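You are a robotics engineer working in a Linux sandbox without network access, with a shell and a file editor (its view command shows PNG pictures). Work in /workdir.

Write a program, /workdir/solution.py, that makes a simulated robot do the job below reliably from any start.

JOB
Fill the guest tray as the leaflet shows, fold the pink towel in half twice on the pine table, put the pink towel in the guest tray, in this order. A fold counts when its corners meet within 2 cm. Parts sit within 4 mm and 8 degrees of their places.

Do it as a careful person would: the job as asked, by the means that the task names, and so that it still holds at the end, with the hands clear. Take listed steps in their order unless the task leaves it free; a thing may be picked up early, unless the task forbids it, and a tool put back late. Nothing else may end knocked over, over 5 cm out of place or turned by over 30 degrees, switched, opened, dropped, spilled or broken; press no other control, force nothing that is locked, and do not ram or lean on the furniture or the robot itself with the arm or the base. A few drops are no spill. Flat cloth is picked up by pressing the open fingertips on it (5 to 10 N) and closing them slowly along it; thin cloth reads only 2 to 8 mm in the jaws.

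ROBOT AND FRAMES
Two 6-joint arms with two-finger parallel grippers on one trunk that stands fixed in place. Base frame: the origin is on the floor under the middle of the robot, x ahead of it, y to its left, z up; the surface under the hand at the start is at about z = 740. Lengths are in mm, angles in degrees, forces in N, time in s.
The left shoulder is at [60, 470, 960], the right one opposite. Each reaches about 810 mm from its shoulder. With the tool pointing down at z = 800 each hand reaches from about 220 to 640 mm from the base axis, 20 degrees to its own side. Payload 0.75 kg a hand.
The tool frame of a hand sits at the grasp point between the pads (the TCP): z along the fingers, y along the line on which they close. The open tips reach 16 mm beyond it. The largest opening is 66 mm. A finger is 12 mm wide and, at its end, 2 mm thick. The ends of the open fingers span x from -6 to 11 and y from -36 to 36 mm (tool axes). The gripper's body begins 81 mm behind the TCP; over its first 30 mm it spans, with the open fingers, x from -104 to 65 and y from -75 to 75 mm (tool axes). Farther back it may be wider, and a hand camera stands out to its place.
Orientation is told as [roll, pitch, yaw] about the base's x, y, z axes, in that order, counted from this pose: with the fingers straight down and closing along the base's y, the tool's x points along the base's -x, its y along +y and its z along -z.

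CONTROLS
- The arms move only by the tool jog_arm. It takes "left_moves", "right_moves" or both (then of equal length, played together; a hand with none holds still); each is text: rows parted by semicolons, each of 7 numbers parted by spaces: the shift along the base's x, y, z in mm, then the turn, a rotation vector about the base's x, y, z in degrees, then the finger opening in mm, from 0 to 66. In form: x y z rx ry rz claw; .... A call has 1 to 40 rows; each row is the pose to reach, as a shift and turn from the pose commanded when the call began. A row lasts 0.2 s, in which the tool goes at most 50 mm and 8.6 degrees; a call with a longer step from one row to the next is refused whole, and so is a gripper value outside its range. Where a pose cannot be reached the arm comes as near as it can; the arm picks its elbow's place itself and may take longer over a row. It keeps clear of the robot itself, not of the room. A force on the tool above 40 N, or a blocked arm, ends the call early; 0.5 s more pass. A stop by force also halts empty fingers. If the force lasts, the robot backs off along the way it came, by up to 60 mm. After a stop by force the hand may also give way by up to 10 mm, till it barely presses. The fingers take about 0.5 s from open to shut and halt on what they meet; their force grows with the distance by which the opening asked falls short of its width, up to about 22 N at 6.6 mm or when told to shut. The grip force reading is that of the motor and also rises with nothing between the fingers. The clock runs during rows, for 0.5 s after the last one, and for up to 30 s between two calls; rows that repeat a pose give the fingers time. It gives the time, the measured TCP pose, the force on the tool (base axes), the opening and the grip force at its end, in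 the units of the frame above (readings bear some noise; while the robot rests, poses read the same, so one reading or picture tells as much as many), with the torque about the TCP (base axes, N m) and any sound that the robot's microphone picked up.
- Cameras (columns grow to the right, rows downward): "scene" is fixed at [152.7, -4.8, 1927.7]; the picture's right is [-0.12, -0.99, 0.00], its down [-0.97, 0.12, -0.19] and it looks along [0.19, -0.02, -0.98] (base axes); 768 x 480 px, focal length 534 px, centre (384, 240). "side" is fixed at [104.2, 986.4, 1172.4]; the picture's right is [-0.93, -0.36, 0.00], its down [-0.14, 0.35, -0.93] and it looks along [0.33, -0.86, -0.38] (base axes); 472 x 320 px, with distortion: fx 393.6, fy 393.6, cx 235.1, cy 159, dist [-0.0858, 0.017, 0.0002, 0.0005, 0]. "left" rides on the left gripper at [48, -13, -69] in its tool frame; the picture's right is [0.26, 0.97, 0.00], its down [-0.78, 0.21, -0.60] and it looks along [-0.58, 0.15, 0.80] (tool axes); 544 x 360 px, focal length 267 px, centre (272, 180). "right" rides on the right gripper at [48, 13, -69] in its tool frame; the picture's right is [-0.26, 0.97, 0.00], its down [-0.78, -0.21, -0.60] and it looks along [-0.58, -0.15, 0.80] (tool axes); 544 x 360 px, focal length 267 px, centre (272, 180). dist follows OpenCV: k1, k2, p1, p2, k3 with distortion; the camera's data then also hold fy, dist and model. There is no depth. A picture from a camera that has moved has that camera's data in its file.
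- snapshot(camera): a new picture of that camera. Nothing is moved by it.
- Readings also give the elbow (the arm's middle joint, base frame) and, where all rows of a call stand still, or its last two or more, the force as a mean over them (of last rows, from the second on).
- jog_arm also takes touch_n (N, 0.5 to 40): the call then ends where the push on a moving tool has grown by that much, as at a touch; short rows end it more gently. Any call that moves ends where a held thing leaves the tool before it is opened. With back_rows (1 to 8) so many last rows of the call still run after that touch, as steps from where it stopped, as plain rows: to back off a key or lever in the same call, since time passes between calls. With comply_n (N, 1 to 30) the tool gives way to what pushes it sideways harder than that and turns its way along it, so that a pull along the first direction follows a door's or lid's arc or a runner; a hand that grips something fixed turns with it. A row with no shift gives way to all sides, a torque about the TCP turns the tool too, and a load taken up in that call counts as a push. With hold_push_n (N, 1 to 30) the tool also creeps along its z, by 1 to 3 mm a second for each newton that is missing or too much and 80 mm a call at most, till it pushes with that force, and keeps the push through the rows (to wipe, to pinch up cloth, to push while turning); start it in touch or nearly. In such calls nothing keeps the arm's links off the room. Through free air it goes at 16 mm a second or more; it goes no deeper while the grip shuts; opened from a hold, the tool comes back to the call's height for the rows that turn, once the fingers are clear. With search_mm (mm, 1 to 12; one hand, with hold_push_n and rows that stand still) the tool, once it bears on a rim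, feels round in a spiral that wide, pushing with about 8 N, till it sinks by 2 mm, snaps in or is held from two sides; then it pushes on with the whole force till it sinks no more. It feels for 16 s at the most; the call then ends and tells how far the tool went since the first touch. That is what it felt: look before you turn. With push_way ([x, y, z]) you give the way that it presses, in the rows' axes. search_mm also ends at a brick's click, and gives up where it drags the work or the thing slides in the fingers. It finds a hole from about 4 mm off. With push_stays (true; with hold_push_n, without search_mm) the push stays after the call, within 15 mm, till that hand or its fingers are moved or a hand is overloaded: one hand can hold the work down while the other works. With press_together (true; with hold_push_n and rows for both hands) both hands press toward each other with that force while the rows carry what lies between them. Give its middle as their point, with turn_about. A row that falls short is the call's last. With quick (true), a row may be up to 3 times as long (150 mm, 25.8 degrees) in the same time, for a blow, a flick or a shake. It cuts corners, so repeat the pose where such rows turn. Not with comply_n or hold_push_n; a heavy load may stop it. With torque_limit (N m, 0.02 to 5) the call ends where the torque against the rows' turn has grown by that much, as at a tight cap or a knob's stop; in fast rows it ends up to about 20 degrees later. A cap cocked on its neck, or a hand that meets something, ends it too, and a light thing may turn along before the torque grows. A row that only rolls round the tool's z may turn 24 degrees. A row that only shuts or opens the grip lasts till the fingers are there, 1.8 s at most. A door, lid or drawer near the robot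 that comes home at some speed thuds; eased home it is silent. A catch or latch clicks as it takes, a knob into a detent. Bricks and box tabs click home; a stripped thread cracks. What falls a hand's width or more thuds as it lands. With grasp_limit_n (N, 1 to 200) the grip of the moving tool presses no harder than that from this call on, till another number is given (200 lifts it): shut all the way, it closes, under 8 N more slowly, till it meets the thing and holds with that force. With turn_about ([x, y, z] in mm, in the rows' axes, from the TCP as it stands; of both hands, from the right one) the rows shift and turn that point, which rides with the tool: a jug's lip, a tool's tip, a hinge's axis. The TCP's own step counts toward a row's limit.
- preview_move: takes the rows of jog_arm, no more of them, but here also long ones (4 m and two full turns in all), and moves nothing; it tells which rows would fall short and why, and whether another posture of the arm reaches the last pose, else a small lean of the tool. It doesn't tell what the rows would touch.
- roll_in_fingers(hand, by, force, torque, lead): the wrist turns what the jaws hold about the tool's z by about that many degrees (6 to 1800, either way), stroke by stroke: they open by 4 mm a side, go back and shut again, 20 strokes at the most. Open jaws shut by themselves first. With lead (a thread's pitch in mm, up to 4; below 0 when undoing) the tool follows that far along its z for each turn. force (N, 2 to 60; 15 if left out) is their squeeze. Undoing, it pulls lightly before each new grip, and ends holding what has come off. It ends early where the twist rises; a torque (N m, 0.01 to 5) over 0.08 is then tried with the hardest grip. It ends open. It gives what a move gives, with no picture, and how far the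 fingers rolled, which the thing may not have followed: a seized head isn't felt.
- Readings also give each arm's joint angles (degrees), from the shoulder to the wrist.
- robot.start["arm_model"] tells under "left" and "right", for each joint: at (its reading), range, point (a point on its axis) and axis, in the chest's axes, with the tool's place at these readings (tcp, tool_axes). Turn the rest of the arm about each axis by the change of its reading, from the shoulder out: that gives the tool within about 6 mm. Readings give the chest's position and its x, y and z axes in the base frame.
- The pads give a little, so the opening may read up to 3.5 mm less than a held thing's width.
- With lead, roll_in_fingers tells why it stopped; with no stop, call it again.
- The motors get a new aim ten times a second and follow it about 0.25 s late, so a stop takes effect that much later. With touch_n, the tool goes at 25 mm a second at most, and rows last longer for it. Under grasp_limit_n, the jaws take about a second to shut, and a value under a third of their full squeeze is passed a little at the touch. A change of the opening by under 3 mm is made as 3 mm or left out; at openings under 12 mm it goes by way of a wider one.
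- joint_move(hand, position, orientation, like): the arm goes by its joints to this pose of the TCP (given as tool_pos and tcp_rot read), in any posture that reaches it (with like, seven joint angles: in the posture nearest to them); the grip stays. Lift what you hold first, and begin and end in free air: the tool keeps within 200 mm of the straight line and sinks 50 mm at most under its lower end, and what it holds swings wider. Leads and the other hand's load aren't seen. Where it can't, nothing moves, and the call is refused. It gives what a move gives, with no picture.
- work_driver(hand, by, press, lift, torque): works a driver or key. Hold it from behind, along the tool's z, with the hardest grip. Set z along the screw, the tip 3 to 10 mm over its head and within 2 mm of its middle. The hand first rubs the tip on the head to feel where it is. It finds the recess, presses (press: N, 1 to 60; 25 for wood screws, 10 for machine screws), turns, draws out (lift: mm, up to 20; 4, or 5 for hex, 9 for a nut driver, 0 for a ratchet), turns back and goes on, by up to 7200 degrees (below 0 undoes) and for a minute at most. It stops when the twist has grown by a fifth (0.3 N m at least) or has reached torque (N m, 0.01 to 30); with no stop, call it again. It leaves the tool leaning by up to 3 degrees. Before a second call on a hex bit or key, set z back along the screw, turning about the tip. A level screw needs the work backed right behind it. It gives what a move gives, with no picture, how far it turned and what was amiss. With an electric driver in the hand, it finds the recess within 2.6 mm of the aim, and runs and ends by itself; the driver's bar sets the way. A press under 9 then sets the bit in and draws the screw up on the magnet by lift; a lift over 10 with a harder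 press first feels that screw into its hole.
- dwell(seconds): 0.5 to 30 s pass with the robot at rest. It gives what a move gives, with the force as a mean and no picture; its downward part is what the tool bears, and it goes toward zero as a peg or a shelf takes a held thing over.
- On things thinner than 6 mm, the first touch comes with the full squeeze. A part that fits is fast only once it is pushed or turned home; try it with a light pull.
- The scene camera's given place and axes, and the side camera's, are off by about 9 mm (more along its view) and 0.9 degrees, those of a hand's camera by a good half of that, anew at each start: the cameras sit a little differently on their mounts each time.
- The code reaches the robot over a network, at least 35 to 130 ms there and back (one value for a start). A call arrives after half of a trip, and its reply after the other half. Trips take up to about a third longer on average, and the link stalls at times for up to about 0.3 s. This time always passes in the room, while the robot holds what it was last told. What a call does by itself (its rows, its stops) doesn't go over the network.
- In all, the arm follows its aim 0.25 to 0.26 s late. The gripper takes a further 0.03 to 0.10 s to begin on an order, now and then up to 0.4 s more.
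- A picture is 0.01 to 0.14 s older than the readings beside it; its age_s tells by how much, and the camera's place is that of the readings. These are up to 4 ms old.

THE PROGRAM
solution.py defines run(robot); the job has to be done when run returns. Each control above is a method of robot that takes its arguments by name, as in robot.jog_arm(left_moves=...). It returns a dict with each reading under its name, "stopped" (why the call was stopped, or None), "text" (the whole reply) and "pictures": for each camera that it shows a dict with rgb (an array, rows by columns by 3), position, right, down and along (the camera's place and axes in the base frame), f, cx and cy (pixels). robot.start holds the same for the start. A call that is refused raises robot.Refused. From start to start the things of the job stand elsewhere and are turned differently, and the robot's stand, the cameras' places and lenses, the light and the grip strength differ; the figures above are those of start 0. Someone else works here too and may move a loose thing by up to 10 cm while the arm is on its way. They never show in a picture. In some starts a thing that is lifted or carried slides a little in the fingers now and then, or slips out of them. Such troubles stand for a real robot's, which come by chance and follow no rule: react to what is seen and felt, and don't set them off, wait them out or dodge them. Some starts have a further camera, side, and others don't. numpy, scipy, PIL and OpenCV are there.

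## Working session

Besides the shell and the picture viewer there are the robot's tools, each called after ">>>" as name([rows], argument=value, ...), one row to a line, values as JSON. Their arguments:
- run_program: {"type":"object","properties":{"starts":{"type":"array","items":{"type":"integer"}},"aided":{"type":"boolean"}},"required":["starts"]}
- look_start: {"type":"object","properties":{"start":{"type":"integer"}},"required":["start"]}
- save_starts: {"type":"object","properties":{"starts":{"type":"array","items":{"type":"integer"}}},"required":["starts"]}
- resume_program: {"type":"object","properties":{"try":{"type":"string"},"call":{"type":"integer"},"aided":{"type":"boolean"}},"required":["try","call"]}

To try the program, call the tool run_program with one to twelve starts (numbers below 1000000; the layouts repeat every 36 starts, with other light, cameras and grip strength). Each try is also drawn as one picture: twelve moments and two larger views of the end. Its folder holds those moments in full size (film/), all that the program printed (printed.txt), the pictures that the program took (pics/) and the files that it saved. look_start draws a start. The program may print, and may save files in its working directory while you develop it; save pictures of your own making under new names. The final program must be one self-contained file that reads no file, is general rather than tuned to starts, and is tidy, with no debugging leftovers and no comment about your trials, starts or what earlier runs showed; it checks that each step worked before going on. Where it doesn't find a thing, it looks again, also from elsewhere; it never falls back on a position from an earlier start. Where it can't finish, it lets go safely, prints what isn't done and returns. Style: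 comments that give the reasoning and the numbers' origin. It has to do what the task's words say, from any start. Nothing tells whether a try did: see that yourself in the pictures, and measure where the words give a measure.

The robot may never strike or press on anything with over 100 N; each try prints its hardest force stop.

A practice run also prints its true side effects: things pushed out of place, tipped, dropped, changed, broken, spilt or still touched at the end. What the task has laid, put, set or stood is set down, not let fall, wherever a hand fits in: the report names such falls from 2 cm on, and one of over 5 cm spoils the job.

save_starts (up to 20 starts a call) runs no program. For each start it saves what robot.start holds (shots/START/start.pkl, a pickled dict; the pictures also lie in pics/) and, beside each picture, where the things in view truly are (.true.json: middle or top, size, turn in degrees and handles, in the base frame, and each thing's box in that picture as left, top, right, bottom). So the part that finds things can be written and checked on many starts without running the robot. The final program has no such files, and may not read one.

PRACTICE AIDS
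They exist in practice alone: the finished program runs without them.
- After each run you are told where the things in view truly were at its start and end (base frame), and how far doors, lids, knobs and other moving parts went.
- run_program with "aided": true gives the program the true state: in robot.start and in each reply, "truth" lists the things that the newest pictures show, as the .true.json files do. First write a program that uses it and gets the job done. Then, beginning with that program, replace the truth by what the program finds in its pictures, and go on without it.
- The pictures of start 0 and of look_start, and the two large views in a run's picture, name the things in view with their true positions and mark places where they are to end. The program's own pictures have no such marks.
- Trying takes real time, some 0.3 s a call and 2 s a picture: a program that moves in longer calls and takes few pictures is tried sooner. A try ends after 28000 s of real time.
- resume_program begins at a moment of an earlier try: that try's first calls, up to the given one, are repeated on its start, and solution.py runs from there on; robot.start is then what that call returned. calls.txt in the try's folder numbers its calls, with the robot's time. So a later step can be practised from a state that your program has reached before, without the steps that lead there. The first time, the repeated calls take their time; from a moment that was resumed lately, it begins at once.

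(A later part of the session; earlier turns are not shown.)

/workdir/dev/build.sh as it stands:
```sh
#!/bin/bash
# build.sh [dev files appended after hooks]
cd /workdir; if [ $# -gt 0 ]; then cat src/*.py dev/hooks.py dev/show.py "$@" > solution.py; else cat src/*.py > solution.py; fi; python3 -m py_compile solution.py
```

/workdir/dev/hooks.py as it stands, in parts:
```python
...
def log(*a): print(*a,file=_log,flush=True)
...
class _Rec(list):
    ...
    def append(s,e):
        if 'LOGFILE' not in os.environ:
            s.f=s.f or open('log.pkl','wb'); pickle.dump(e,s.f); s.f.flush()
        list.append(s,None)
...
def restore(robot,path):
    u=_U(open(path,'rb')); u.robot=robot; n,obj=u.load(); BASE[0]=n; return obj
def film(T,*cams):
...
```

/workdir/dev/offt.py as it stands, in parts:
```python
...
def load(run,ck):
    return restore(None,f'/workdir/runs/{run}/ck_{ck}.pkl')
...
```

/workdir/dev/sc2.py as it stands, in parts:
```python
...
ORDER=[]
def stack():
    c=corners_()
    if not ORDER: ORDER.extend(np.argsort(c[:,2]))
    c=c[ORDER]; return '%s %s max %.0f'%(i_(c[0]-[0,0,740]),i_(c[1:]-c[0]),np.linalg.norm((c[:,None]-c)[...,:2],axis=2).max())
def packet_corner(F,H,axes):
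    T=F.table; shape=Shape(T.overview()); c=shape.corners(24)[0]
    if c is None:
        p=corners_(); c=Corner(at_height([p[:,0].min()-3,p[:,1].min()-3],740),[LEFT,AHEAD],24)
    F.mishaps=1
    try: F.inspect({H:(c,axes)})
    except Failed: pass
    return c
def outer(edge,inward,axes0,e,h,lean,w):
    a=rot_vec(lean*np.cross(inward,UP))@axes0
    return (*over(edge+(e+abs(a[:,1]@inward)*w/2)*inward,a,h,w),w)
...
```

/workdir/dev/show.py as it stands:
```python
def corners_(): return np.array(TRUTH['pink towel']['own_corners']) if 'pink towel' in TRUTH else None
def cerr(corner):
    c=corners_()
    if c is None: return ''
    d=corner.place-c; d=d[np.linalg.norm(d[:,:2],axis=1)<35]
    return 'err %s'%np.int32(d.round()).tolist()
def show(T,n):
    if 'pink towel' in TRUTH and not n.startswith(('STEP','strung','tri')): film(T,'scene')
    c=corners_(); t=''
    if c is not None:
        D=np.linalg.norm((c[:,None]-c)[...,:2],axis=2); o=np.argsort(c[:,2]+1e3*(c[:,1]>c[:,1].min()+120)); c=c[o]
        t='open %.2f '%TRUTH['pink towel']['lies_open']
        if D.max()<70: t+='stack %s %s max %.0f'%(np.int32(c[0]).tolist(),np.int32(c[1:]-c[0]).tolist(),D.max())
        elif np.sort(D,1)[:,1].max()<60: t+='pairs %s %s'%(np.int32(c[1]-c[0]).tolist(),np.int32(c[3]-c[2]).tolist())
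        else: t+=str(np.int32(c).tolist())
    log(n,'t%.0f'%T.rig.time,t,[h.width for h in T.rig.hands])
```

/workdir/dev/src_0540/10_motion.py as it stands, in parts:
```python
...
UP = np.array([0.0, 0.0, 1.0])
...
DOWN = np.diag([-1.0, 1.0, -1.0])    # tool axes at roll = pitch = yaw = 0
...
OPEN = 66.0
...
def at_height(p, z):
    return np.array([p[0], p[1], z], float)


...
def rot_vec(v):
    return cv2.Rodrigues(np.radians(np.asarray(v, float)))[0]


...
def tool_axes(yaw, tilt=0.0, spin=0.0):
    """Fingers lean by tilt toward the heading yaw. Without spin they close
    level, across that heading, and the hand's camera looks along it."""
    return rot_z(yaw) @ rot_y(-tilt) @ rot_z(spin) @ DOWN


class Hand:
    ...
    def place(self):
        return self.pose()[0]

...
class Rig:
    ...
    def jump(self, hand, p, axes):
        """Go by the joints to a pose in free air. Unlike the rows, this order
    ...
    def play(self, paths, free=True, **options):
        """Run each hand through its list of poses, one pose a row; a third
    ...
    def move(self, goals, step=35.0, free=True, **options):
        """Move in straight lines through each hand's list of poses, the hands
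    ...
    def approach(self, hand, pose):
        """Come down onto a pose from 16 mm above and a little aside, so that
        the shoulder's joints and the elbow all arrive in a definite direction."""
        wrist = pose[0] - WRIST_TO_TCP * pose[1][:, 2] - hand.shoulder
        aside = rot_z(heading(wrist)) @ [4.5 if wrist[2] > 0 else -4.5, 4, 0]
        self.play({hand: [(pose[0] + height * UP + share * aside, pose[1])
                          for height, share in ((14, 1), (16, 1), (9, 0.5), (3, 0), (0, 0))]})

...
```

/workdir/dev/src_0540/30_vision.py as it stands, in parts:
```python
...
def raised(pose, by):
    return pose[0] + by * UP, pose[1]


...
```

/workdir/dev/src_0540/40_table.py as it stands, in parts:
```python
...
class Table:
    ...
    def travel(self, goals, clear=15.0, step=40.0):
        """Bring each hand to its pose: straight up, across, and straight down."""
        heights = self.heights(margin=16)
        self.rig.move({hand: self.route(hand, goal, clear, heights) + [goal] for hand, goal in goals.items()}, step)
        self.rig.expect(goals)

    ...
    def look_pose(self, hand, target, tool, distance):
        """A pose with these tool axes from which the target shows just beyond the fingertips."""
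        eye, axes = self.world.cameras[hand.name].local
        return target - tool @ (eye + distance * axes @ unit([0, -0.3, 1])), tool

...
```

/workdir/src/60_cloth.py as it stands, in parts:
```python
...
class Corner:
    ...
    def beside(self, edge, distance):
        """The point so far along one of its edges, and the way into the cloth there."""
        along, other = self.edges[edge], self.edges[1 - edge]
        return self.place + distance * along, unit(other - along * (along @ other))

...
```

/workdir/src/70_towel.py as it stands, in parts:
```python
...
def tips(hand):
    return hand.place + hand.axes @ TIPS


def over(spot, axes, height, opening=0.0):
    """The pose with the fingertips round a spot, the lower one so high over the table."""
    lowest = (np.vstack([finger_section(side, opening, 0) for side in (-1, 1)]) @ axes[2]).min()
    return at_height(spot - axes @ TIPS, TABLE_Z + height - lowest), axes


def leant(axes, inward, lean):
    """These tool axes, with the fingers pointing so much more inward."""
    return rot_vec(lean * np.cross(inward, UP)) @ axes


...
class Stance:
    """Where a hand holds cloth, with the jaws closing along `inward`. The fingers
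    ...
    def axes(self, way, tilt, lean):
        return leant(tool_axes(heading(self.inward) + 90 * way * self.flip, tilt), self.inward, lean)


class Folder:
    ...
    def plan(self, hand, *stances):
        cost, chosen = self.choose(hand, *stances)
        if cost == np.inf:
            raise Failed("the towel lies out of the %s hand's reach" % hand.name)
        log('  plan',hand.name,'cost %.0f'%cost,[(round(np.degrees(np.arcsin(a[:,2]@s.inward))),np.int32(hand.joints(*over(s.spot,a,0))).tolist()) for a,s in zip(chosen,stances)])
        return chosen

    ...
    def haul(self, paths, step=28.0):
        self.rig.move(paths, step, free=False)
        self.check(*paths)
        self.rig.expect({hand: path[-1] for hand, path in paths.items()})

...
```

```bash
cd /workdir; cat dev/lp.py; grep -v "^LOOK\|^FILM\|fit " runs/054_start29/log.txt | cut -c1-220; python3 dev/st.py 055; python3 dev/st.py 052
```

```text
# lp.py RUNDIR [first [last]]: left-camera close-ups, upright -> view/a.png
import pickle,cv2,numpy as np,sys
R=[];f=open('/workdir/runs/%s/log.pkl'%sys.argv[1],'rb')
while True:
    try:R.append(pickle.load(f))
    except EOFError:break
a=int(sys.argv[2]) if len(sys.argv)>2 else 0; b=int(sys.argv[3]) if len(sys.argv)>3 else 999
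ims=[cv2.putText(cv2.resize(np.uint8(255*(r['pic']['rgb'][60:215,215:395][::-1,::-1]/255.)**.7),None,fx=1.75,fy=1.75,interpolation=cv2.INTER_CUBIC),str(n),(2,14),0,.55,(0,0,255),2) for n,r in enumerate(R) if r['cam']=='left' and a<=n<=b]
c=5; ims+=[ims[0]*0]*(-len(ims)%c)
cv2.imwrite('/workdir/view/a.png',np.vstack([np.hstack(ims[k:k+c]) for k in range(0,len(ims),c)])[...,::-1])
RESUMED 0
  inspect right 2 [ 9.2 -0.8  0. ] err [[1, -12, -3], [8, -10, -8], [0, -4, -16], [-7, -14, -24]]
TRIAL (39, 32, 15, 0) aside 55 off 0 [323, 0, 3] [[-7, -2, 5], [1, -8, 13], [8, 2, 21]] max 16 L1 at 12
  plan right cost 2 [(15, [55, 56, 58, 11, 53, 47]), (22, [52, 51, 71, 20, 41, 36])]
  closed dz 1.5 8.2 [328, 14, 33] [[-8, -2, 5], [-2, 12, 31], [4, 31, 37]] max 35
  hang 8.1 [328, 200, 215] [[-9, 3, -2], [-10, -2, 19], [-11, 15, 44]] max 19
  laid 8.1 [322, 25, 23] [[-7, -5, 9], [0, 4, 33], [2, 24, 36]] max 30
  opened [322, 16, 6] [[-8, -3, 4], [0, -5, 29], [-2, 8, 28]] max 13
  end [319, 16, 3] [[-11, -2, 3], [0, -10, 14], [-2, 6, 21]] max 16
  inspect right 2 [7.5 0.4 0. ] err [[-6, -13, -3], [5, -11, -6], [-6, -3, -17], [-4, -19, -24]]
TRIAL (39, 32, 15, 0) aside 55 off 0 [319, 16, 3] [[-11, -2, 3], [0, -10, 14], [-2, 6, 21]] max 16 L1 at 12
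  plan right cost 3 [(15, [56, 58, 54, 10, 54, 48]), (22, [54, 52, 68, 19, 42, 38])]
  closed dz 1.7 8.2 [317, 40, 34] [[-8, -2, 9], [3, 11, 33], [2, 25, 28]] max 29
  hang 8.2 [335, 197, 225] [[-20, 15, -1], [-17, 11, 26], [-16, 25, 33]] max 30
  laid 8.2 [327, 31, 31] [[-7, -2, 14], [3, 16, 35], [6, 33, 30]] max 37
  opened [329, 8, 12] [[-3, -7, 7], [3, -1, 29], [-2, 12, 27]] max 19
  end [325, 6, 3] [[-5, -7, 5], [7, -6, 12], [0, 10, 17]] max 18
  inspect right 2 [8.5 1.6 0. ] err [[2, -6, -3], [7, 1, -8], [-5, 0, -15], [2, -16, -20]]
TRIAL (39, 32, 15, 0) aside 55 off 6 [325, 6, 3] [[-5, -7, 5], [7, -6, 12], [0, 10, 17]] max 18 L1 at 6
  plan right cost 3 [(15, [55, 59, 53, 10, 55, 50]), (22, [52, 52, 68, 19, 42, 40])]
  closed dz 1.3 10.0 [329, 20, 34] [[-6, -5, 12], [5, 9, 30], [0, 18, 27]] max 24
  hang 9.8 [339, 200, 206] [[-14, -5, 4], [-13, -5, 30], [-19, 5, 32]] max 20
  laid 9.3 [325, 16, 29] [[-5, -6, 14], [5, 9, 34], [-2, 18, 30]] max 24
  opened [323, 8, 15] [[-4, -10, 11], [7, -2, 35], [0, 8, 32]] max 18
  end [321, 4, 3] [[-6, -10, 4], [6, -11, 12], [-2, 5, 19]] max 18
36 (1,1,6)(-3,-4,15)(-4,9,19)  i[0, -7] i[0, -2]  floor 3.8 | scoo w 8.3 (2,4,7)(1,12,25)(3,18,20) | hang w 7.2 (-22,-28,172)(-21,-16,190)(-21,-6,186) | laid w 7.2 (-16,-142,15)(-17,-141,32)(-17,-134,30) | end (-19,-155,-8)(-20,-159,-1)(-18,-148,4)
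38 (-3,8,5)(-1,-11,29)(-2,1,35)  i[-5, -10] i[-7, 0]  floor 2.1 | scoo w 7.3 (9,8,20)(3,17,55)(6,23,51) | hang w 7.0 (95,15,162)(106,35,199)(108,40,197) | laid w 7.0 (67,-42,0)(106,-64,48)(110,-58,45) | end (70,-42,1)(111,-74,4)(116,-61,10)
39 (2,2,6)(-3,-9,16)(-13,1,17)  i[3, -13] i[0, 2]  floor 3.4 | scoo w 8.2 (2,4,5)(-2,7,28)(-11,17,31) | hang w 6.6 (-26,-23,173)(-31,-11,197)(-42,0,199) | laid w 6.6 (-33,-118,-7)(-29,-103,29)(-40,-90,35) | end (-42,-128,-24)(-27,-126,-19)(-38,-124,-11)
41 (-2,-4,5)(2,-7,11)(-6,1,16)  i[6, -15] i[6, -12]  floor 1.0 | scoo w 7.2 (-4,9,26)(-1,9,38)(-8,18,39) | hang w 7.0 (105,-23,186)(127,0,207)(121,12,200) | laid w 7.0 (109,-132,4)(136,-128,30)(135,-110,33) | end (109,-132,0)(133,-140,10)(130,-125,14)
42 (4,-2,6)(2,-11,15)(-4,-2,21)  i[3, -11] i[2, -6]  floor 3.9 | scoo w 8.4 (3,7,15)(3,13,33)(-1,26,33) | hang w 8.4 (18,23,9)(14,32,29)(8,48,29) | laid w 8.4 (5,10,12)(5,20,28)(-5,42,32) | end (2,-3,8)(-4,-6,13)(0,13,20)
43 (4,-1,5)(-2,-12,18)(-9,8,40)  i[-3, -11] i[0, -6]  floor 1.0 | scoo w 9.0 (7,6,12)(3,14,34)(-1,53,36) | hang w 7.0 (-19,-4,159)(-23,5,179)(-31,37,180) | laid w 7.0 (-6,-100,25)(-10,-98,51)(-17,-64,53) | end (-8,-115,0)(-12,-127,12)(-10,-118,20)
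45 (6,5,4)(2,-4,11)(10,11,17)  i[-2, -8] i[-1, -4]  floor 1.5 | scoo w 8.2 (8,6,5)(8,13,22)(16,24,20) | hang w 6.8 (13,7,10)(12,19,27)(19,45,26) | laid w 6.8 (6,8,12)(8,17,24)(18,35,22) | end (4,-1,6)(1,4,12)(18,19,17)
48 (2,4,6)(-12,-8,12)(1,8,18)  i[2, -13] i[1, -7]  floor 1.6 | scoo w 8.2 (2,4,4)(-18,12,31)(4,27,24) | hang w 7.9 (4,6,0)(-13,22,35)(8,32,26) | laid w 7.9 (5,8,-6)(-16,18,34)(4,24,24) | end (1,8,4)(-22,-15,9)(-3,6,15)
49 (2,5,6)(4,-1,11)(2,8,21)  i[11, -3] i[10, 2]  floor -0.1 | scoo w 8.1 (1,5,4)(4,6,19)(-1,31,32) | hang w 6.4 (-38,-14,174)(-31,-10,194)(-41,0,203) | laid w 6.4 (-8,-161,5)(-8,-170,26)(-18,-156,40) | end (-9,-167,-19)(-4,-182,-15)(-6,-175,-3)
52 (6,5,4)(-8,-14,12)(-11,12,21)  i[8, -20] i[8, -14]  floor 0.6 | scoo w 9.4 (6,5,2)(-13,-8,16)(-19,43,32) | hang w 6.8 (-23,-15,173)(-45,-23,194)(-45,27,200) | laid w 6.8 (-25,-119,6)(-33,-120,41)(-42,-71,49) | end (-12,-110,-9)(-21,-142,-4)(-20,-124,7)
67 (-4,-1,6)(-5,-8,12)(-16,10,30)  i[-2, -13] i[1, 0]  floor 0.3 | scoo w 8.3 (2,6,9)(-10,1,26)(1,54,30) | hang w 7.9 (11,14,11)(1,20,40)(18,61,31) | laid w 7.9 (0,4,7)(-15,6,35)(-3,49,32) | end (-1,-1,6)(-16,-15,9)(-11,6,26)
1 (3,2,5)(0,12,16)(-6,18,24)  i[3, 3]  | scoo w 11.9 (2,-2,15)(10,42,43)(-4,48,46) | hang w 11.2 (5,-2,19)(22,42,39)(11,50,41) | laid w 11.2 (6,-1,17)(21,41,41)(10,50,43) | end (7,1,17)(13,20,30)(8,29,39)
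4 (10,3,5)(5,-2,17)(-5,15,26)  i[-9, -6]  | scoo w 11.9 (18,2,22)(21,19,42)(7,53,45) | hang w 10.9 (10,2,17)(11,17,34)(-3,51,33) | laid w 10.9 (8,1,20)(8,11,35)(1,45,35) | end (13,-1,8)(6,-6,19)(3,14,36)
8 (-3,6,6)(-12,14,33)(-5,1,34)  i[-1, -1]  | scoo w 14.4 (15,2,17)(6,57,53)(18,24,50) | hang w 12.9 (12,2,7)(6,55,44)(19,29,47) | laid w 12.9 (8,0,3)(3,55,51)(17,29,52) | end (12,3,0)(-7,11,38)(0,-6,20)
10 (11,9,4)(11,1,11)(8,14,19)  i[-9, -1]  | scoo w 16.9 (11,-11,4)(20,-3,23)(19,19,35) | hang w 9.2 (2,-11,15)(8,-9,32)(20,18,37) | laid w 9.2 (3,-8,8)(11,-2,30)(22,17,38) | end (29,4,3)(30,4,9)(33,15,14)
11 (8,4,4)(1,-6,14)(12,14,15)  i[-3, -5]  | scoo w 9.1 (7,-1,1)(7,13,34)(23,48,38) | hang w 8.4 (4,0,6)(9,22,41)(21,45,39) | laid w 8.5 (7,-1,6)(4,18,42)(21,38,40) | end (8,-3,5)(7,-11,12)(19,8,16)
15 (11,4,4)(10,-1,17)(7,11,22)  i[-9, 0]  | scoo w 12.5 (13,6,13)(9,6,19)(11,42,38) | hang w 10.8 (9,3,15)(0,3,34)(7,29,39) | laid w 10.8 (11,5,12)(-1,-2,32)(-5,40,48) | end (12,21,4)(4,3,8)(4,18,26)
19 (9,7,2)(8,5,16)(3,20,18)  i[-2, 3]  | scoo w 11.2 (16,-8,10)(14,-5,24)(16,43,37) | hang w 9.5 (15,2,14)(11,1,37)(13,46,44) | laid w 9.4 (11,-1,12)(8,-3,35)(12,41,44) | end (18,-11,3)(22,-9,11)(15,8,24)
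22 (13,3,4)(8,-4,12)(7,11,21)  i[-9, -5]  | scoo w 16.0 (19,6,26)(16,10,38)(16,42,45) | hang w 11.7 (22,10,31)(14,30,47)(14,51,41) | laid w 11.8 (24,7,33)(12,31,51)(20,45,43) | end (14,-2,5)(11,-6,16)(17,13,21)
28 (6,1,5)(1,-5,16)(-2,8,21)  i[-2, -6]  | scoo w 14.4 (13,4,24)(7,7,42)(7,45,53) | hang w 10.3 (17,17,28)(13,18,34)(15,46,41) | laid w 10.3 (20,15,28)(13,15,37)(15,45,46) | end (21,13,4)(14,0,9)(17,16,26)
33 (6,7,2)(7,-3,8)(7,12,20)  i[9, -1]  | scoo w 13.9 (5,1,15)(22,15,49)(24,30,48) | hang w 11.6 (16,3,23)(29,8,38)(37,33,42) | laid w 11.6 (17,2,25)(29,5,40)(39,34,46) | end (10,0,9)(15,2,17)(25,21,27)
34 (11,5,5)(10,-5,11)(9,11,17)  i[-8, -6]  | scoo w 17.4 (11,2,14)(15,15,47)(16,26,41) | hang w 10.9 (2,-6,40)(19,16,63)(22,21,58) | laid w 10.9 (-7,-12,25)(11,-1,49)(14,15,46) | end (2,-18,15)(-1,-21,22)(5,3,35)
```

```bash
cd /workdir; cat dev/src_0540/70_towel.py | grep -n -A32 "def stow"; grep -n -B3 -A6 "PACKET_STROKE =" dev/src_0540/70_towel.py; cat src/20_shapes.py | sed -n 1,74p
```

```text
395:    def stow(self, corner):
396-        """Take the packet by its open end, which locks the corners together, and lay it along the bay."""
397-        right, tray = self.rig.right, self.table.tray
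398-
399-        def stances():
400-            edge, inward = corner.beside(1, ASIDE)
401-            # The end falls 43 mm behind the fingers. It is laid a little far, so that they can open short of the wall.
402-            spot = tray.place + tray.pose()[1] @ (TOWEL_BAY[0] + [47 - LENGTH / 4, WIDTH / 4 + 2 - ASIDE, 0])
403-            return (Stance(edge + PACKET_DEPTH * inward, inward, (15,), height=14), Stance(edge + 25 * inward, inward, (20,), opening=OPEN),
404-                    Stance(spot, level(tray.pose()[1][:, 0]), (15, 10, 5), height=22))
405-
406-        self.inspect({right: (corner, self.plan(right, *stances())[0])})
407-        self.table.follow(self.world.look("scene"), tray)
408-        taking, _, laying = self.plan(right, *stances())
409-        (edge, inward), spot, ahead = corner.beside(1, ASIDE), stances()[2].spot, stances()[2].inward
410-        self.pinch({right: (edge, inward, taking)}, PACKET_DEPTH, PACKET_STROKE, 6)
411-        show(self.table,'scooped')
412-        start, upright = tips(right), rot_z(heading(inward) - heading(ahead)) @ laying
413-        self.haul({right: [over(start + 30 * inward, upright, 120), over(start + 100 * inward, upright, 230)]}, 20)
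414-        self.haul({right: [over(spot + 165 * ahead, laying, 232)]}, 22)
415-        self.rig.robot.dwell(seconds=1)
416-        show(self.table,'hanging'); film(self.table,'side')
417-        self.rig.play({right: [over(spot + along * ahead, laying, POCKET_Z + height)
418-                               for along, height in ((120, 180), (75, 135), (45, 100), (25, 75))]}, False, quick=True)
419-        self.haul({right: [over(spot + along * ahead, laying, POCKET_Z + height) for along, height in ((5, 40), (0, 17))]}, 20)
420-        show(self.table,'laid')
421-        self.rig.play({right: stroke_poses(spot, ahead, laying, PACKET_STROKE[-3:1:-1], POCKET_Z + 4)}, False)
422-        self.rig.move({right: [(right.place - 12 * ahead + 18 * UP, right.axes), (right.place - 30 * ahead + 70 * UP, right.axes)]}, 10)
423-        self.table.travel({right:(*self.table.look_pose(right,spot-43*ahead+30*np.cross(UP,ahead),tool_axes(-35,15),170),OPEN)},20); film(self.table,'right')
424-
425-    # ---- judging, and the next step
426-
427-    @staticmethod
15-# The pinch of the packet, row by row: opening, added lean, and height of the outer tip. While the
16-# inner tip rests on the 20 mm stack, the outer one first stays down to catch the lowest layer.
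17-# Then it rises; going on underneath, it would fold that layer under.
18:PACKET_STROKE = ((66, 2.5, 0), (56, 6, 0), (46, 10, 0), (38, 7, 4), (30, 3, 8), (22, 0, 10), (14, 0, 11), (7, 0, 12), (0, 0, 14))
19-
20-
21-def tips(hand):
22-    return hand.place + hand.axes @ TIPS
23-
24-


# --------------------------------------------------------------------------
# The things' shapes, in mm, each about the middle of its foot
# --------------------------------------------------------------------------

def ring(z, half_x, half_y=None, corner=None):
    """Points round a level circle, or round a rectangle with rounded corners."""
    half_y = half_x if half_y is None else half_y
    corner = half_x if corner is None else corner
    a = np.radians(np.arange(5.625, 360, 11.25))
    return np.stack([np.sign(np.cos(a)) * (half_x - corner) + corner * np.cos(a),
                     np.sign(np.sin(a)) * (half_y - corner) + corner * np.sin(a), np.full(len(a), z)], 1)


class Piece:
    """A convex piece of a thing, whose outline shows as an edge of `colour`.
    The points `cut` close it where the thing goes on, so no edge is sought there."""

    def __init__(self, colour, points, cut=()):
        self.colour = colour
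        self.points = np.vstack([*points, *cut])
        self.cut = np.arange(len(self.points)) >= sum(map(len, points))

    def beyond(self, normal, level):
        """What is left of it beyond a plane, or None."""
        depth = self.points @ normal - level
        if depth.min() >= 0 or depth.max() <= 0:
            return self if depth.min() >= 0 else None
        kept, lost = depth > 0, depth <= 0
        t = (depth[kept, None] / (depth[kept, None] - depth[lost]))[..., None]
        crossings = (self.points[kept, None] * (1 - t) + self.points[lost] * t).reshape(-1, 3)
        return Piece(self.colour, [self.points[kept & ~self.cut]], [self.points[kept & self.cut], crossings])


def bottle(colour):
    # The white label hides the colour below z = 38.
    return [Piece(colour, [ring(56, 15), ring(64, 10.5)], [ring(38, 15)]),
            Piece(colour, [ring(78, 10.5), ring(79, 9.7)], [ring(64, 10.5)])]


def finger_section(side, width, back):
    """The corners of a finger's cross-section so far back from its tip, in
    tool axes. It is a wedge; the slopes come from its outline at five openings."""
    return np.array([[x, side * (width / 2 + y), TIP - back]
                     for x in (-2.5 - 0.365 * back, 7.5 + 0.193 * back) for y in (0.1 * back, 1.6 + 0.447 * back)])


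def finger_pair(width):
    return [Piece("dark", [finger_section(side, width, 0)], [finger_section(side, width, 30)]) for side in (-1, 1)]


# The tray's pockets: middle, then half sizes and corner radius. They are cut into a board at z = 12.
BOARD_Z, POCKET_Z, TRAY_HEIGHT = 12.0, 5.0, 24.0
TRAY_HALF = np.array([140.0, 146.0])
POCKETS = {"soap dish": ((-78.0, -95.9), (44.4, 30.1, 0.5)), "tumbler": ((89.8, -95.9), (28.5,)),
           "guest shampoo": ((11.9, -117.5), (16.5,)), "guest lotion": ((11.9, -74.4), (16.5,))}
# The two compartments inside the walls: the middle of each one's floor, and its half sizes.
BOARD = (np.array([0.0, -95.5, BOARD_Z]), np.array([131.5, 42.0]))
TOWEL_BAY = (np.array([0.0, 47.0, POCKET_Z]), np.array([133.0, 92.0]))

SHAPES = {
    "guest tray": [Piece("dark", [ring(z, *TRAY_HALF, 0.5) for z in (0, TRAY_HEIGHT)])]
    + [Piece("dark", [ring(BOARD_Z, *size) + [*middle, 0]]) for middle, size in POCKETS.values()],
    "soap dish": [Piece("white", [ring(20, 42.5, 28, 8.6), ring(19, 43, 28.5, 9.1)], [ring(10, 42.5, 28, 8.6)])],
    "guest soap": [Piece("yellow", [ring(z, 33 - k, 20 - k, 6 - k) for z, k in ((0, 4), (1.2, 1.2), (4, 0), (20, 0), (22.8, 1.2), (24, 4))])],
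    # The tumbler's lower wall mirrors the wood and is no use.
    "tumbler": [Piece("teal", [ring(87.5, 28)], [ring(65, 27.5)])],
    "guest shampoo": bottle("orange"),
    "guest lotion": bottle("purple"),
}
# Each thing as one convex solid that stands on z = 0.
SOLIDS = {name: np.vstack([piece.points for piece in pieces] + [pieces[0].points * [1, 1, 0]])
          for name, pieces in SHAPES.items()}
```

```bash
cd /workdir; python3 dev/lp.py 054_start29
```

```text
(no output)
```

View /workdir/view/a.png

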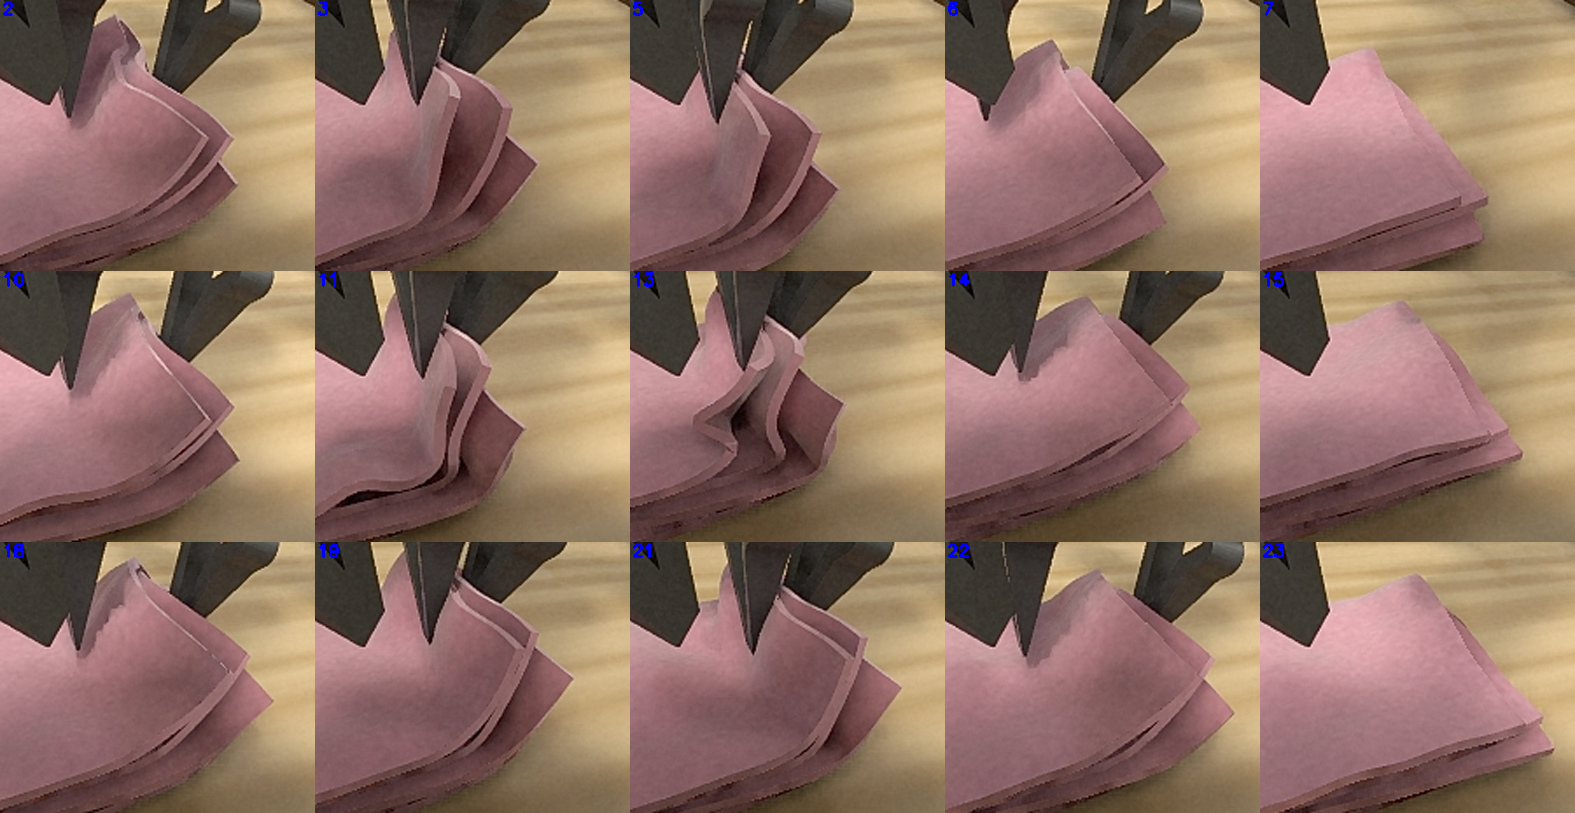

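```bash
cd /workdir
cat > dev/sc3.py <<'E'
def turn4(F,stages,back,aside=55,off=0,dzoff=0,carry=True,watch=True):
    T,rig=F.table,F.rig; H,L=rig.right,rig.left
    c=packet_corner(F,H,tool_axes(0,20)); edge,inward=c.beside(1,aside); stack()
    d=(corners_()[ORDER[0]]-edge)@inward; edge=edge+(d-3+off)*inward
    log('TRIAL',stages[-1][-1],'aside',aside,'off',off,stack(),'L1 at %.0f'%d)
    a=F.plan(H,Stance(edge+40*inward,inward,(15,),height=30),Stance(edge+25*inward,inward,(22,),opening=OPEN))[0]
    a0=rot_vec(-15*np.cross(inward,UP))@a
    first=outer(edge,inward,a0,-14,0,22,66)
    T.travel({H:(*raised(first,45),first[2]),**({L:(*T.look_pose(L,c.place+25*inward+15*UP,tool_axes(-42,27),210),OPEN)} if watch else {})},20); rig.approach(H,raised(first,3))
    rig.play({H:[first]*5},False,hold_push_n=3,push_way=[0,0,-1]); dz=H.place[2]-first[0][2]+dzoff
    rig.jump(H,*raised(first,20)); rig.approach(H,raised(first,dz+1))
    P=lambda edge,rows:[outer(edge,inward,a0,e,h+dz,l,w) for e,h,l,w in rows]
    cam=('left',) if watch else ('scene',)
    def where():
        s=np.sign(H.axes[:,1]@inward); p=tips(H)-s*H.axes[:,1]*H.width/2-edge
        return 'outer e %.0f h %.0f w %.1f'%(p@inward,p[2]-dz-3,H.width)
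    for st in stages:
        rig.play({H:P(edge,st)},False); film(T,*cam); log('  ',st[-1],where(),stack())
    e,h,l=stages[-1][-1][:3]; a=leant(a0,inward,l)
    if carry:
        start=tips(H); spot=at_height(edge+e*inward,740); spot[1]=6+e; spot[0]=320+aside
        F.haul({H:[over(start+30*inward,a,120),over(start+100*inward,a,235),over(spot+165*inward,a,245)]},20)
        rig.robot.dwell(seconds=1); film(T,'right'); log('  hang',H.width,stack())
        rig.play({H:[over(spot+al*inward,a,z+15) for al,z in ((120,180),(75,135),(45,100),(25,75))]},False,quick=True)
        F.haul({H:[over(spot+al*inward,a,z) for al,z in ((5,h+20),(0,h+dz))]},20); film(T,*cam); log('  laid',H.width,stack())
        edge=spot-e*inward
    for st in back:
        rig.play({H:P(edge,st)},False); film(T,*cam); log('  back',st[-1],stack())
    rig.move({H:[(H.place-18*inward+6*UP,H.axes),(H.place-30*inward+60*UP,H.axes)]},12,free=False); film(T,*cam); log('  end',stack())
UPRIGHT=((-4,-1,23,63),(6,0,24,60),(9,11,20,56),(14,22,15,50),(21,28,15,44),(26,29,15,38))
def variant(): return int(os.getcwd().split('/')[-1].split('_')[0]) if 'runs' in os.getcwd() else 0
E
cat > dev/exp27.py <<'E'
@guarded
def run(robot):
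    F=restore(robot,'/workdir/runs/047_start29/ck_packet.pkl'); T=F.table; T.side=False; log('RESUMED 0',time.time())
    v=variant()
    if v%2: turn4(F,[UPRIGHT,((26,22,15,38),(26,13,15,38)),((28,13,15,28),(31,15,15,18),(33,17,15,9),(34,18,15,0),(34,18,15,0))],[((33,20,15,10),(30,22,15,22),(25,22,15,36),(16,20,17,48),(8,12,20,56))])
    else: turn4(F,[UPRIGHT+((33,29,15,34),),((33,22,15,34),(33,13,15,34)),((35,14,15,26),(37,16,15,18),(39,18,15,9),(40,19,15,0),(40,19,15,0))],[((39,21,15,10),(35,23,15,22),(28,23,15,36),(18,21,17,48),(8,12,20,56))])
    log('END',time.time())
E
dev/build.sh dev/sc2.py dev/sc3.py dev/exp27.py
```

```text
(no output)
```

>>> resume_program(try="047_start29", call=475, aided=true)

```text
start 29: the program ran to its end; ended at 787 s after 24 calls; force stops 0; side effects: none; picture: runs/057_start29/film.png
truly, at the start (base frame, mm): soap dish middle [442.0, 399.0, 750.0], turned -50.0 degrees; guest soap middle [653.0, 260.0, 752.0], turned 67.0 degrees; tumbler middle [552.0, 171.0, 784.0], turned 143.0 degrees; guest lotion middle [301.0, 148.0, 780.0], turned 109.0 degrees; guest shampoo middle [532.0, 280.0, 780.0], turned 28.0 degrees; pink towel middle [470.0, 4.0, 760.0], its own corners [[352.0, 36.0, 743.0], [432.0, -59.0, 743.0], [567.0, -128.0, 744.0], [370.0, 14.0, 764.0]], 28% lying open; pine table top [615.0, -100.0, 740.0], turned -90.0 degrees; guest tray top [445.0, -338.0, 745.0], turned -90.0 degrees
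truly, at the end (base frame, mm): soap dish middle [367.0, -481.0, 755.0], turned 90.0 degrees; guest soap middle [365.0, -483.0, 761.0], turned 90.0 degrees; tumbler middle [536.0, -481.0, 789.0], turned 16.0 degrees; guest lotion middle [459.0, -460.0, 784.0], turned -36.0 degrees; guest shampoo middle [458.0, -503.0, 784.0], turned -71.0 degrees; pink towel middle [383.0, 96.0, 754.0], its own corners [[323.0, -3.0, 743.0], [313.0, 2.0, 748.0], [322.0, -4.0, 754.0], [320.0, 5.0, 766.0]], 25% lying open; pine table top [615.0, -100.0, 740.0], turned -90.0 degrees; guest tray top [445.0, -338.0, 745.0], turned -90.0 degrees; guest tray middle [445.0, -385.0, 752.0], turned -90.0 degrees
```

>>> resume_program(try="047_start29", call=475, aided=true)

```text
start 29: the program ran to its end; ended at 787 s after 24 calls; force stops 0; side effects: none; picture: runs/058_start29/film.png
truly, at the start (base frame, mm): soap dish middle [442.0, 399.0, 750.0], turned -50.0 degrees; guest soap middle [653.0, 260.0, 752.0], turned 67.0 degrees; tumbler middle [552.0, 171.0, 784.0], turned 143.0 degrees; guest lotion middle [301.0, 148.0, 780.0], turned 109.0 degrees; guest shampoo middle [532.0, 280.0, 780.0], turned 28.0 degrees; pink towel middle [470.0, 4.0, 760.0], its own corners [[352.0, 36.0, 743.0], [432.0, -59.0, 743.0], [567.0, -128.0, 744.0], [370.0, 14.0, 764.0]], 28% lying open; pine table top [615.0, -100.0, 740.0], turned -90.0 degrees; guest tray top [445.0, -338.0, 745.0], turned -90.0 degrees
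truly, at the end (base frame, mm): soap dish middle [367.0, -481.0, 755.0], turned 90.0 degrees; guest soap middle [365.0, -483.0, 761.0], turned 90.0 degrees; tumbler middle [536.0, -481.0, 789.0], turned 16.0 degrees; guest lotion middle [459.0, -460.0, 784.0], turned -36.0 degrees; guest shampoo middle [458.0, -503.0, 784.0], turned -71.0 degrees; pink towel middle [385.0, 107.0, 754.0], its own corners [[343.0, -2.0, 743.0], [335.0, 0.0, 747.0], [341.0, -4.0, 753.0], [331.0, 5.0, 763.0]], 24% lying open; pine table top [615.0, -100.0, 740.0], turned -90.0 degrees; guest tray top [445.0, -338.0, 745.0], turned -90.0 degrees; guest tray middle [445.0, -385.0, 752.0], turned -90.0 degrees
```

```bash
cd /workdir; for r in 057 058; do grep -v "^LOOK\|^FILM\|fit \|plan\|inspect" runs/${r}_start29/log.txt | cut -c1-220; done; python3 dev/lp.py 057_start29; cp view/a.png view/b.png; python3 dev/lp.py 058_start29; python3 -c "
import cv2,numpy as np
cv2.imwrite('view/a.png',np.vstack([cv2.imread('view/b.png'),cv2.imread('view/a.png')]))"
```

```text
RESUMED 0 1798266620.5220754
TRIAL (34, 18, 15, 0) aside 55 off 0 [323, 0, 3] [[-7, -2, 5], [1, -8, 13], [8, 2, 21]] max 16 L1 at 12
   (26, 29, 15, 38) outer e 25 h 23 w 37.9 [327, 10, 27] [[-8, 0, 6], [4, 6, 28], [5, 14, 25]] max 19
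   (26, 13, 15, 38) outer e 26 h 10 w 37.9 [330, 5, 11] [[-7, -1, 9], [4, 2, 30], [4, 11, 30]] max 16
   (34, 18, 15, 0) outer e 32 h 20 w 8.5 [331, 8, 14] [[-7, -1, 4], [-2, 1, 29], [-8, 24, 42]] max 25
  hang 8.4 [349, 180, 210] [[-29, 22, 1], [-33, 10, 23], [-38, 20, 44]] max 43
  laid 8.4 [335, 5, 22] [[-11, 6, 4], [-16, 21, 29], [-15, 30, 36]] max 34
  back (8, 12, 20, 56) [331, -2, 6] [[-10, 4, 2], [-8, 11, 22], [6, 17, 33]] max 21
  end [323, -3, 3] [[-10, 5, 5], [-1, -1, 11], [-3, 8, 23]] max 11
END 1798266668.3961122
RESUMED 0 1798266704.475398
TRIAL (40, 19, 15, 0) aside 55 off 0 [323, 0, 3] [[-7, -2, 5], [1, -8, 13], [8, 2, 21]] max 16 L1 at 12
   (33, 29, 15, 34) outer e 32 h 24 w 34.2 [327, 16, 32] [[-6, 1, 7], [4, 16, 27], [5, 23, 27]] max 25
   (33, 13, 15, 34) outer e 33 h 9 w 34.2 [334, 8, 13] [[-7, 1, 9], [7, 8, 33], [4, 20, 37]] max 22
   (40, 19, 15, 0) outer e 38 h 20 w 8.2 [332, 12, 17] [[-7, 0, 3], [-1, 7, 36], [0, 24, 48]] max 25
  hang 8.1 [352, 189, 212] [[-32, 25, 2], [-35, 10, 31], [-35, 10, 42]] max 41
  laid 7.9 [342, 10, 19] [[-7, 3, 7], [-16, 22, 35], [-11, 33, 46]] max 35
  back (8, 12, 20, 56) [343, -2, 7] [[-5, 3, 3], [-12, 5, 26], [-14, 10, 32]] max 17
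  end [343, -2, 3] [[-8, 2, 4], [-2, -2, 10], [-12, 7, 20]] max 14
END 1798266751.8869114
```

View /workdir/view/a.png

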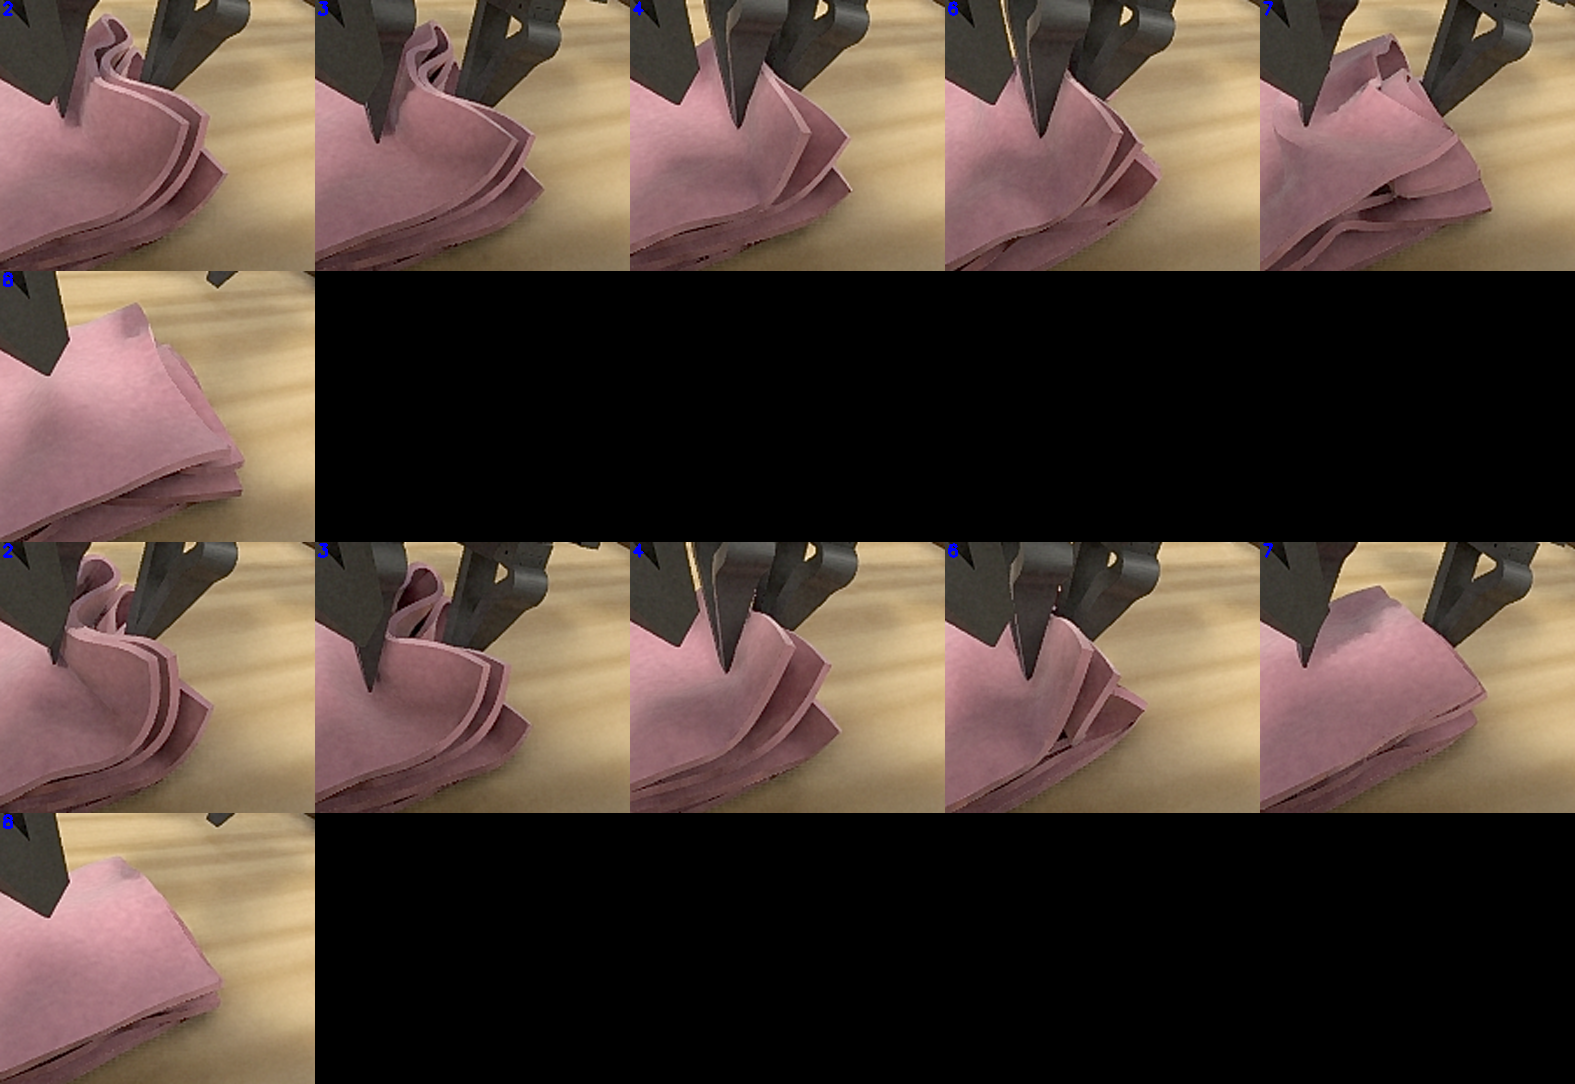

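```bash
cd /workdir; cat > dev/rp.py <<'E'
# rp.py RUNDIR...: right-camera pictures round the jaws -> view/a.png
import pickle,cv2,numpy as np,sys
ims=[]
for d in sys.argv[1:]:
    R=[];f=open('/workdir/runs/%s/log.pkl'%d,'rb')
    while True:
        try:R.append(pickle.load(f))
        except EOFError:break
    ims+=[cv2.putText(cv2.resize(np.uint8(255*(r['pic']['rgb'][60:300,140:400]/255.)**.6),None,fx=2,fy=2,interpolation=cv2.INTER_CUBIC),d[:3]+' '+str(n),(2,14),0,.55,(0,0,255),2) for n,r in enumerate(R) if r['cam']=='right' and r['width']<20]
c=3; ims+=[ims[0]*0]*(-len(ims)%c)
cv2.imwrite('/workdir/view/a.png',np.vstack([np.hstack(ims[k:k+c]) for k in range(0,len(ims),c)])[...,::-1])
E
python3 dev/rp.py 054_start29 057_start29 058_start29
```

```text
(no output)
```

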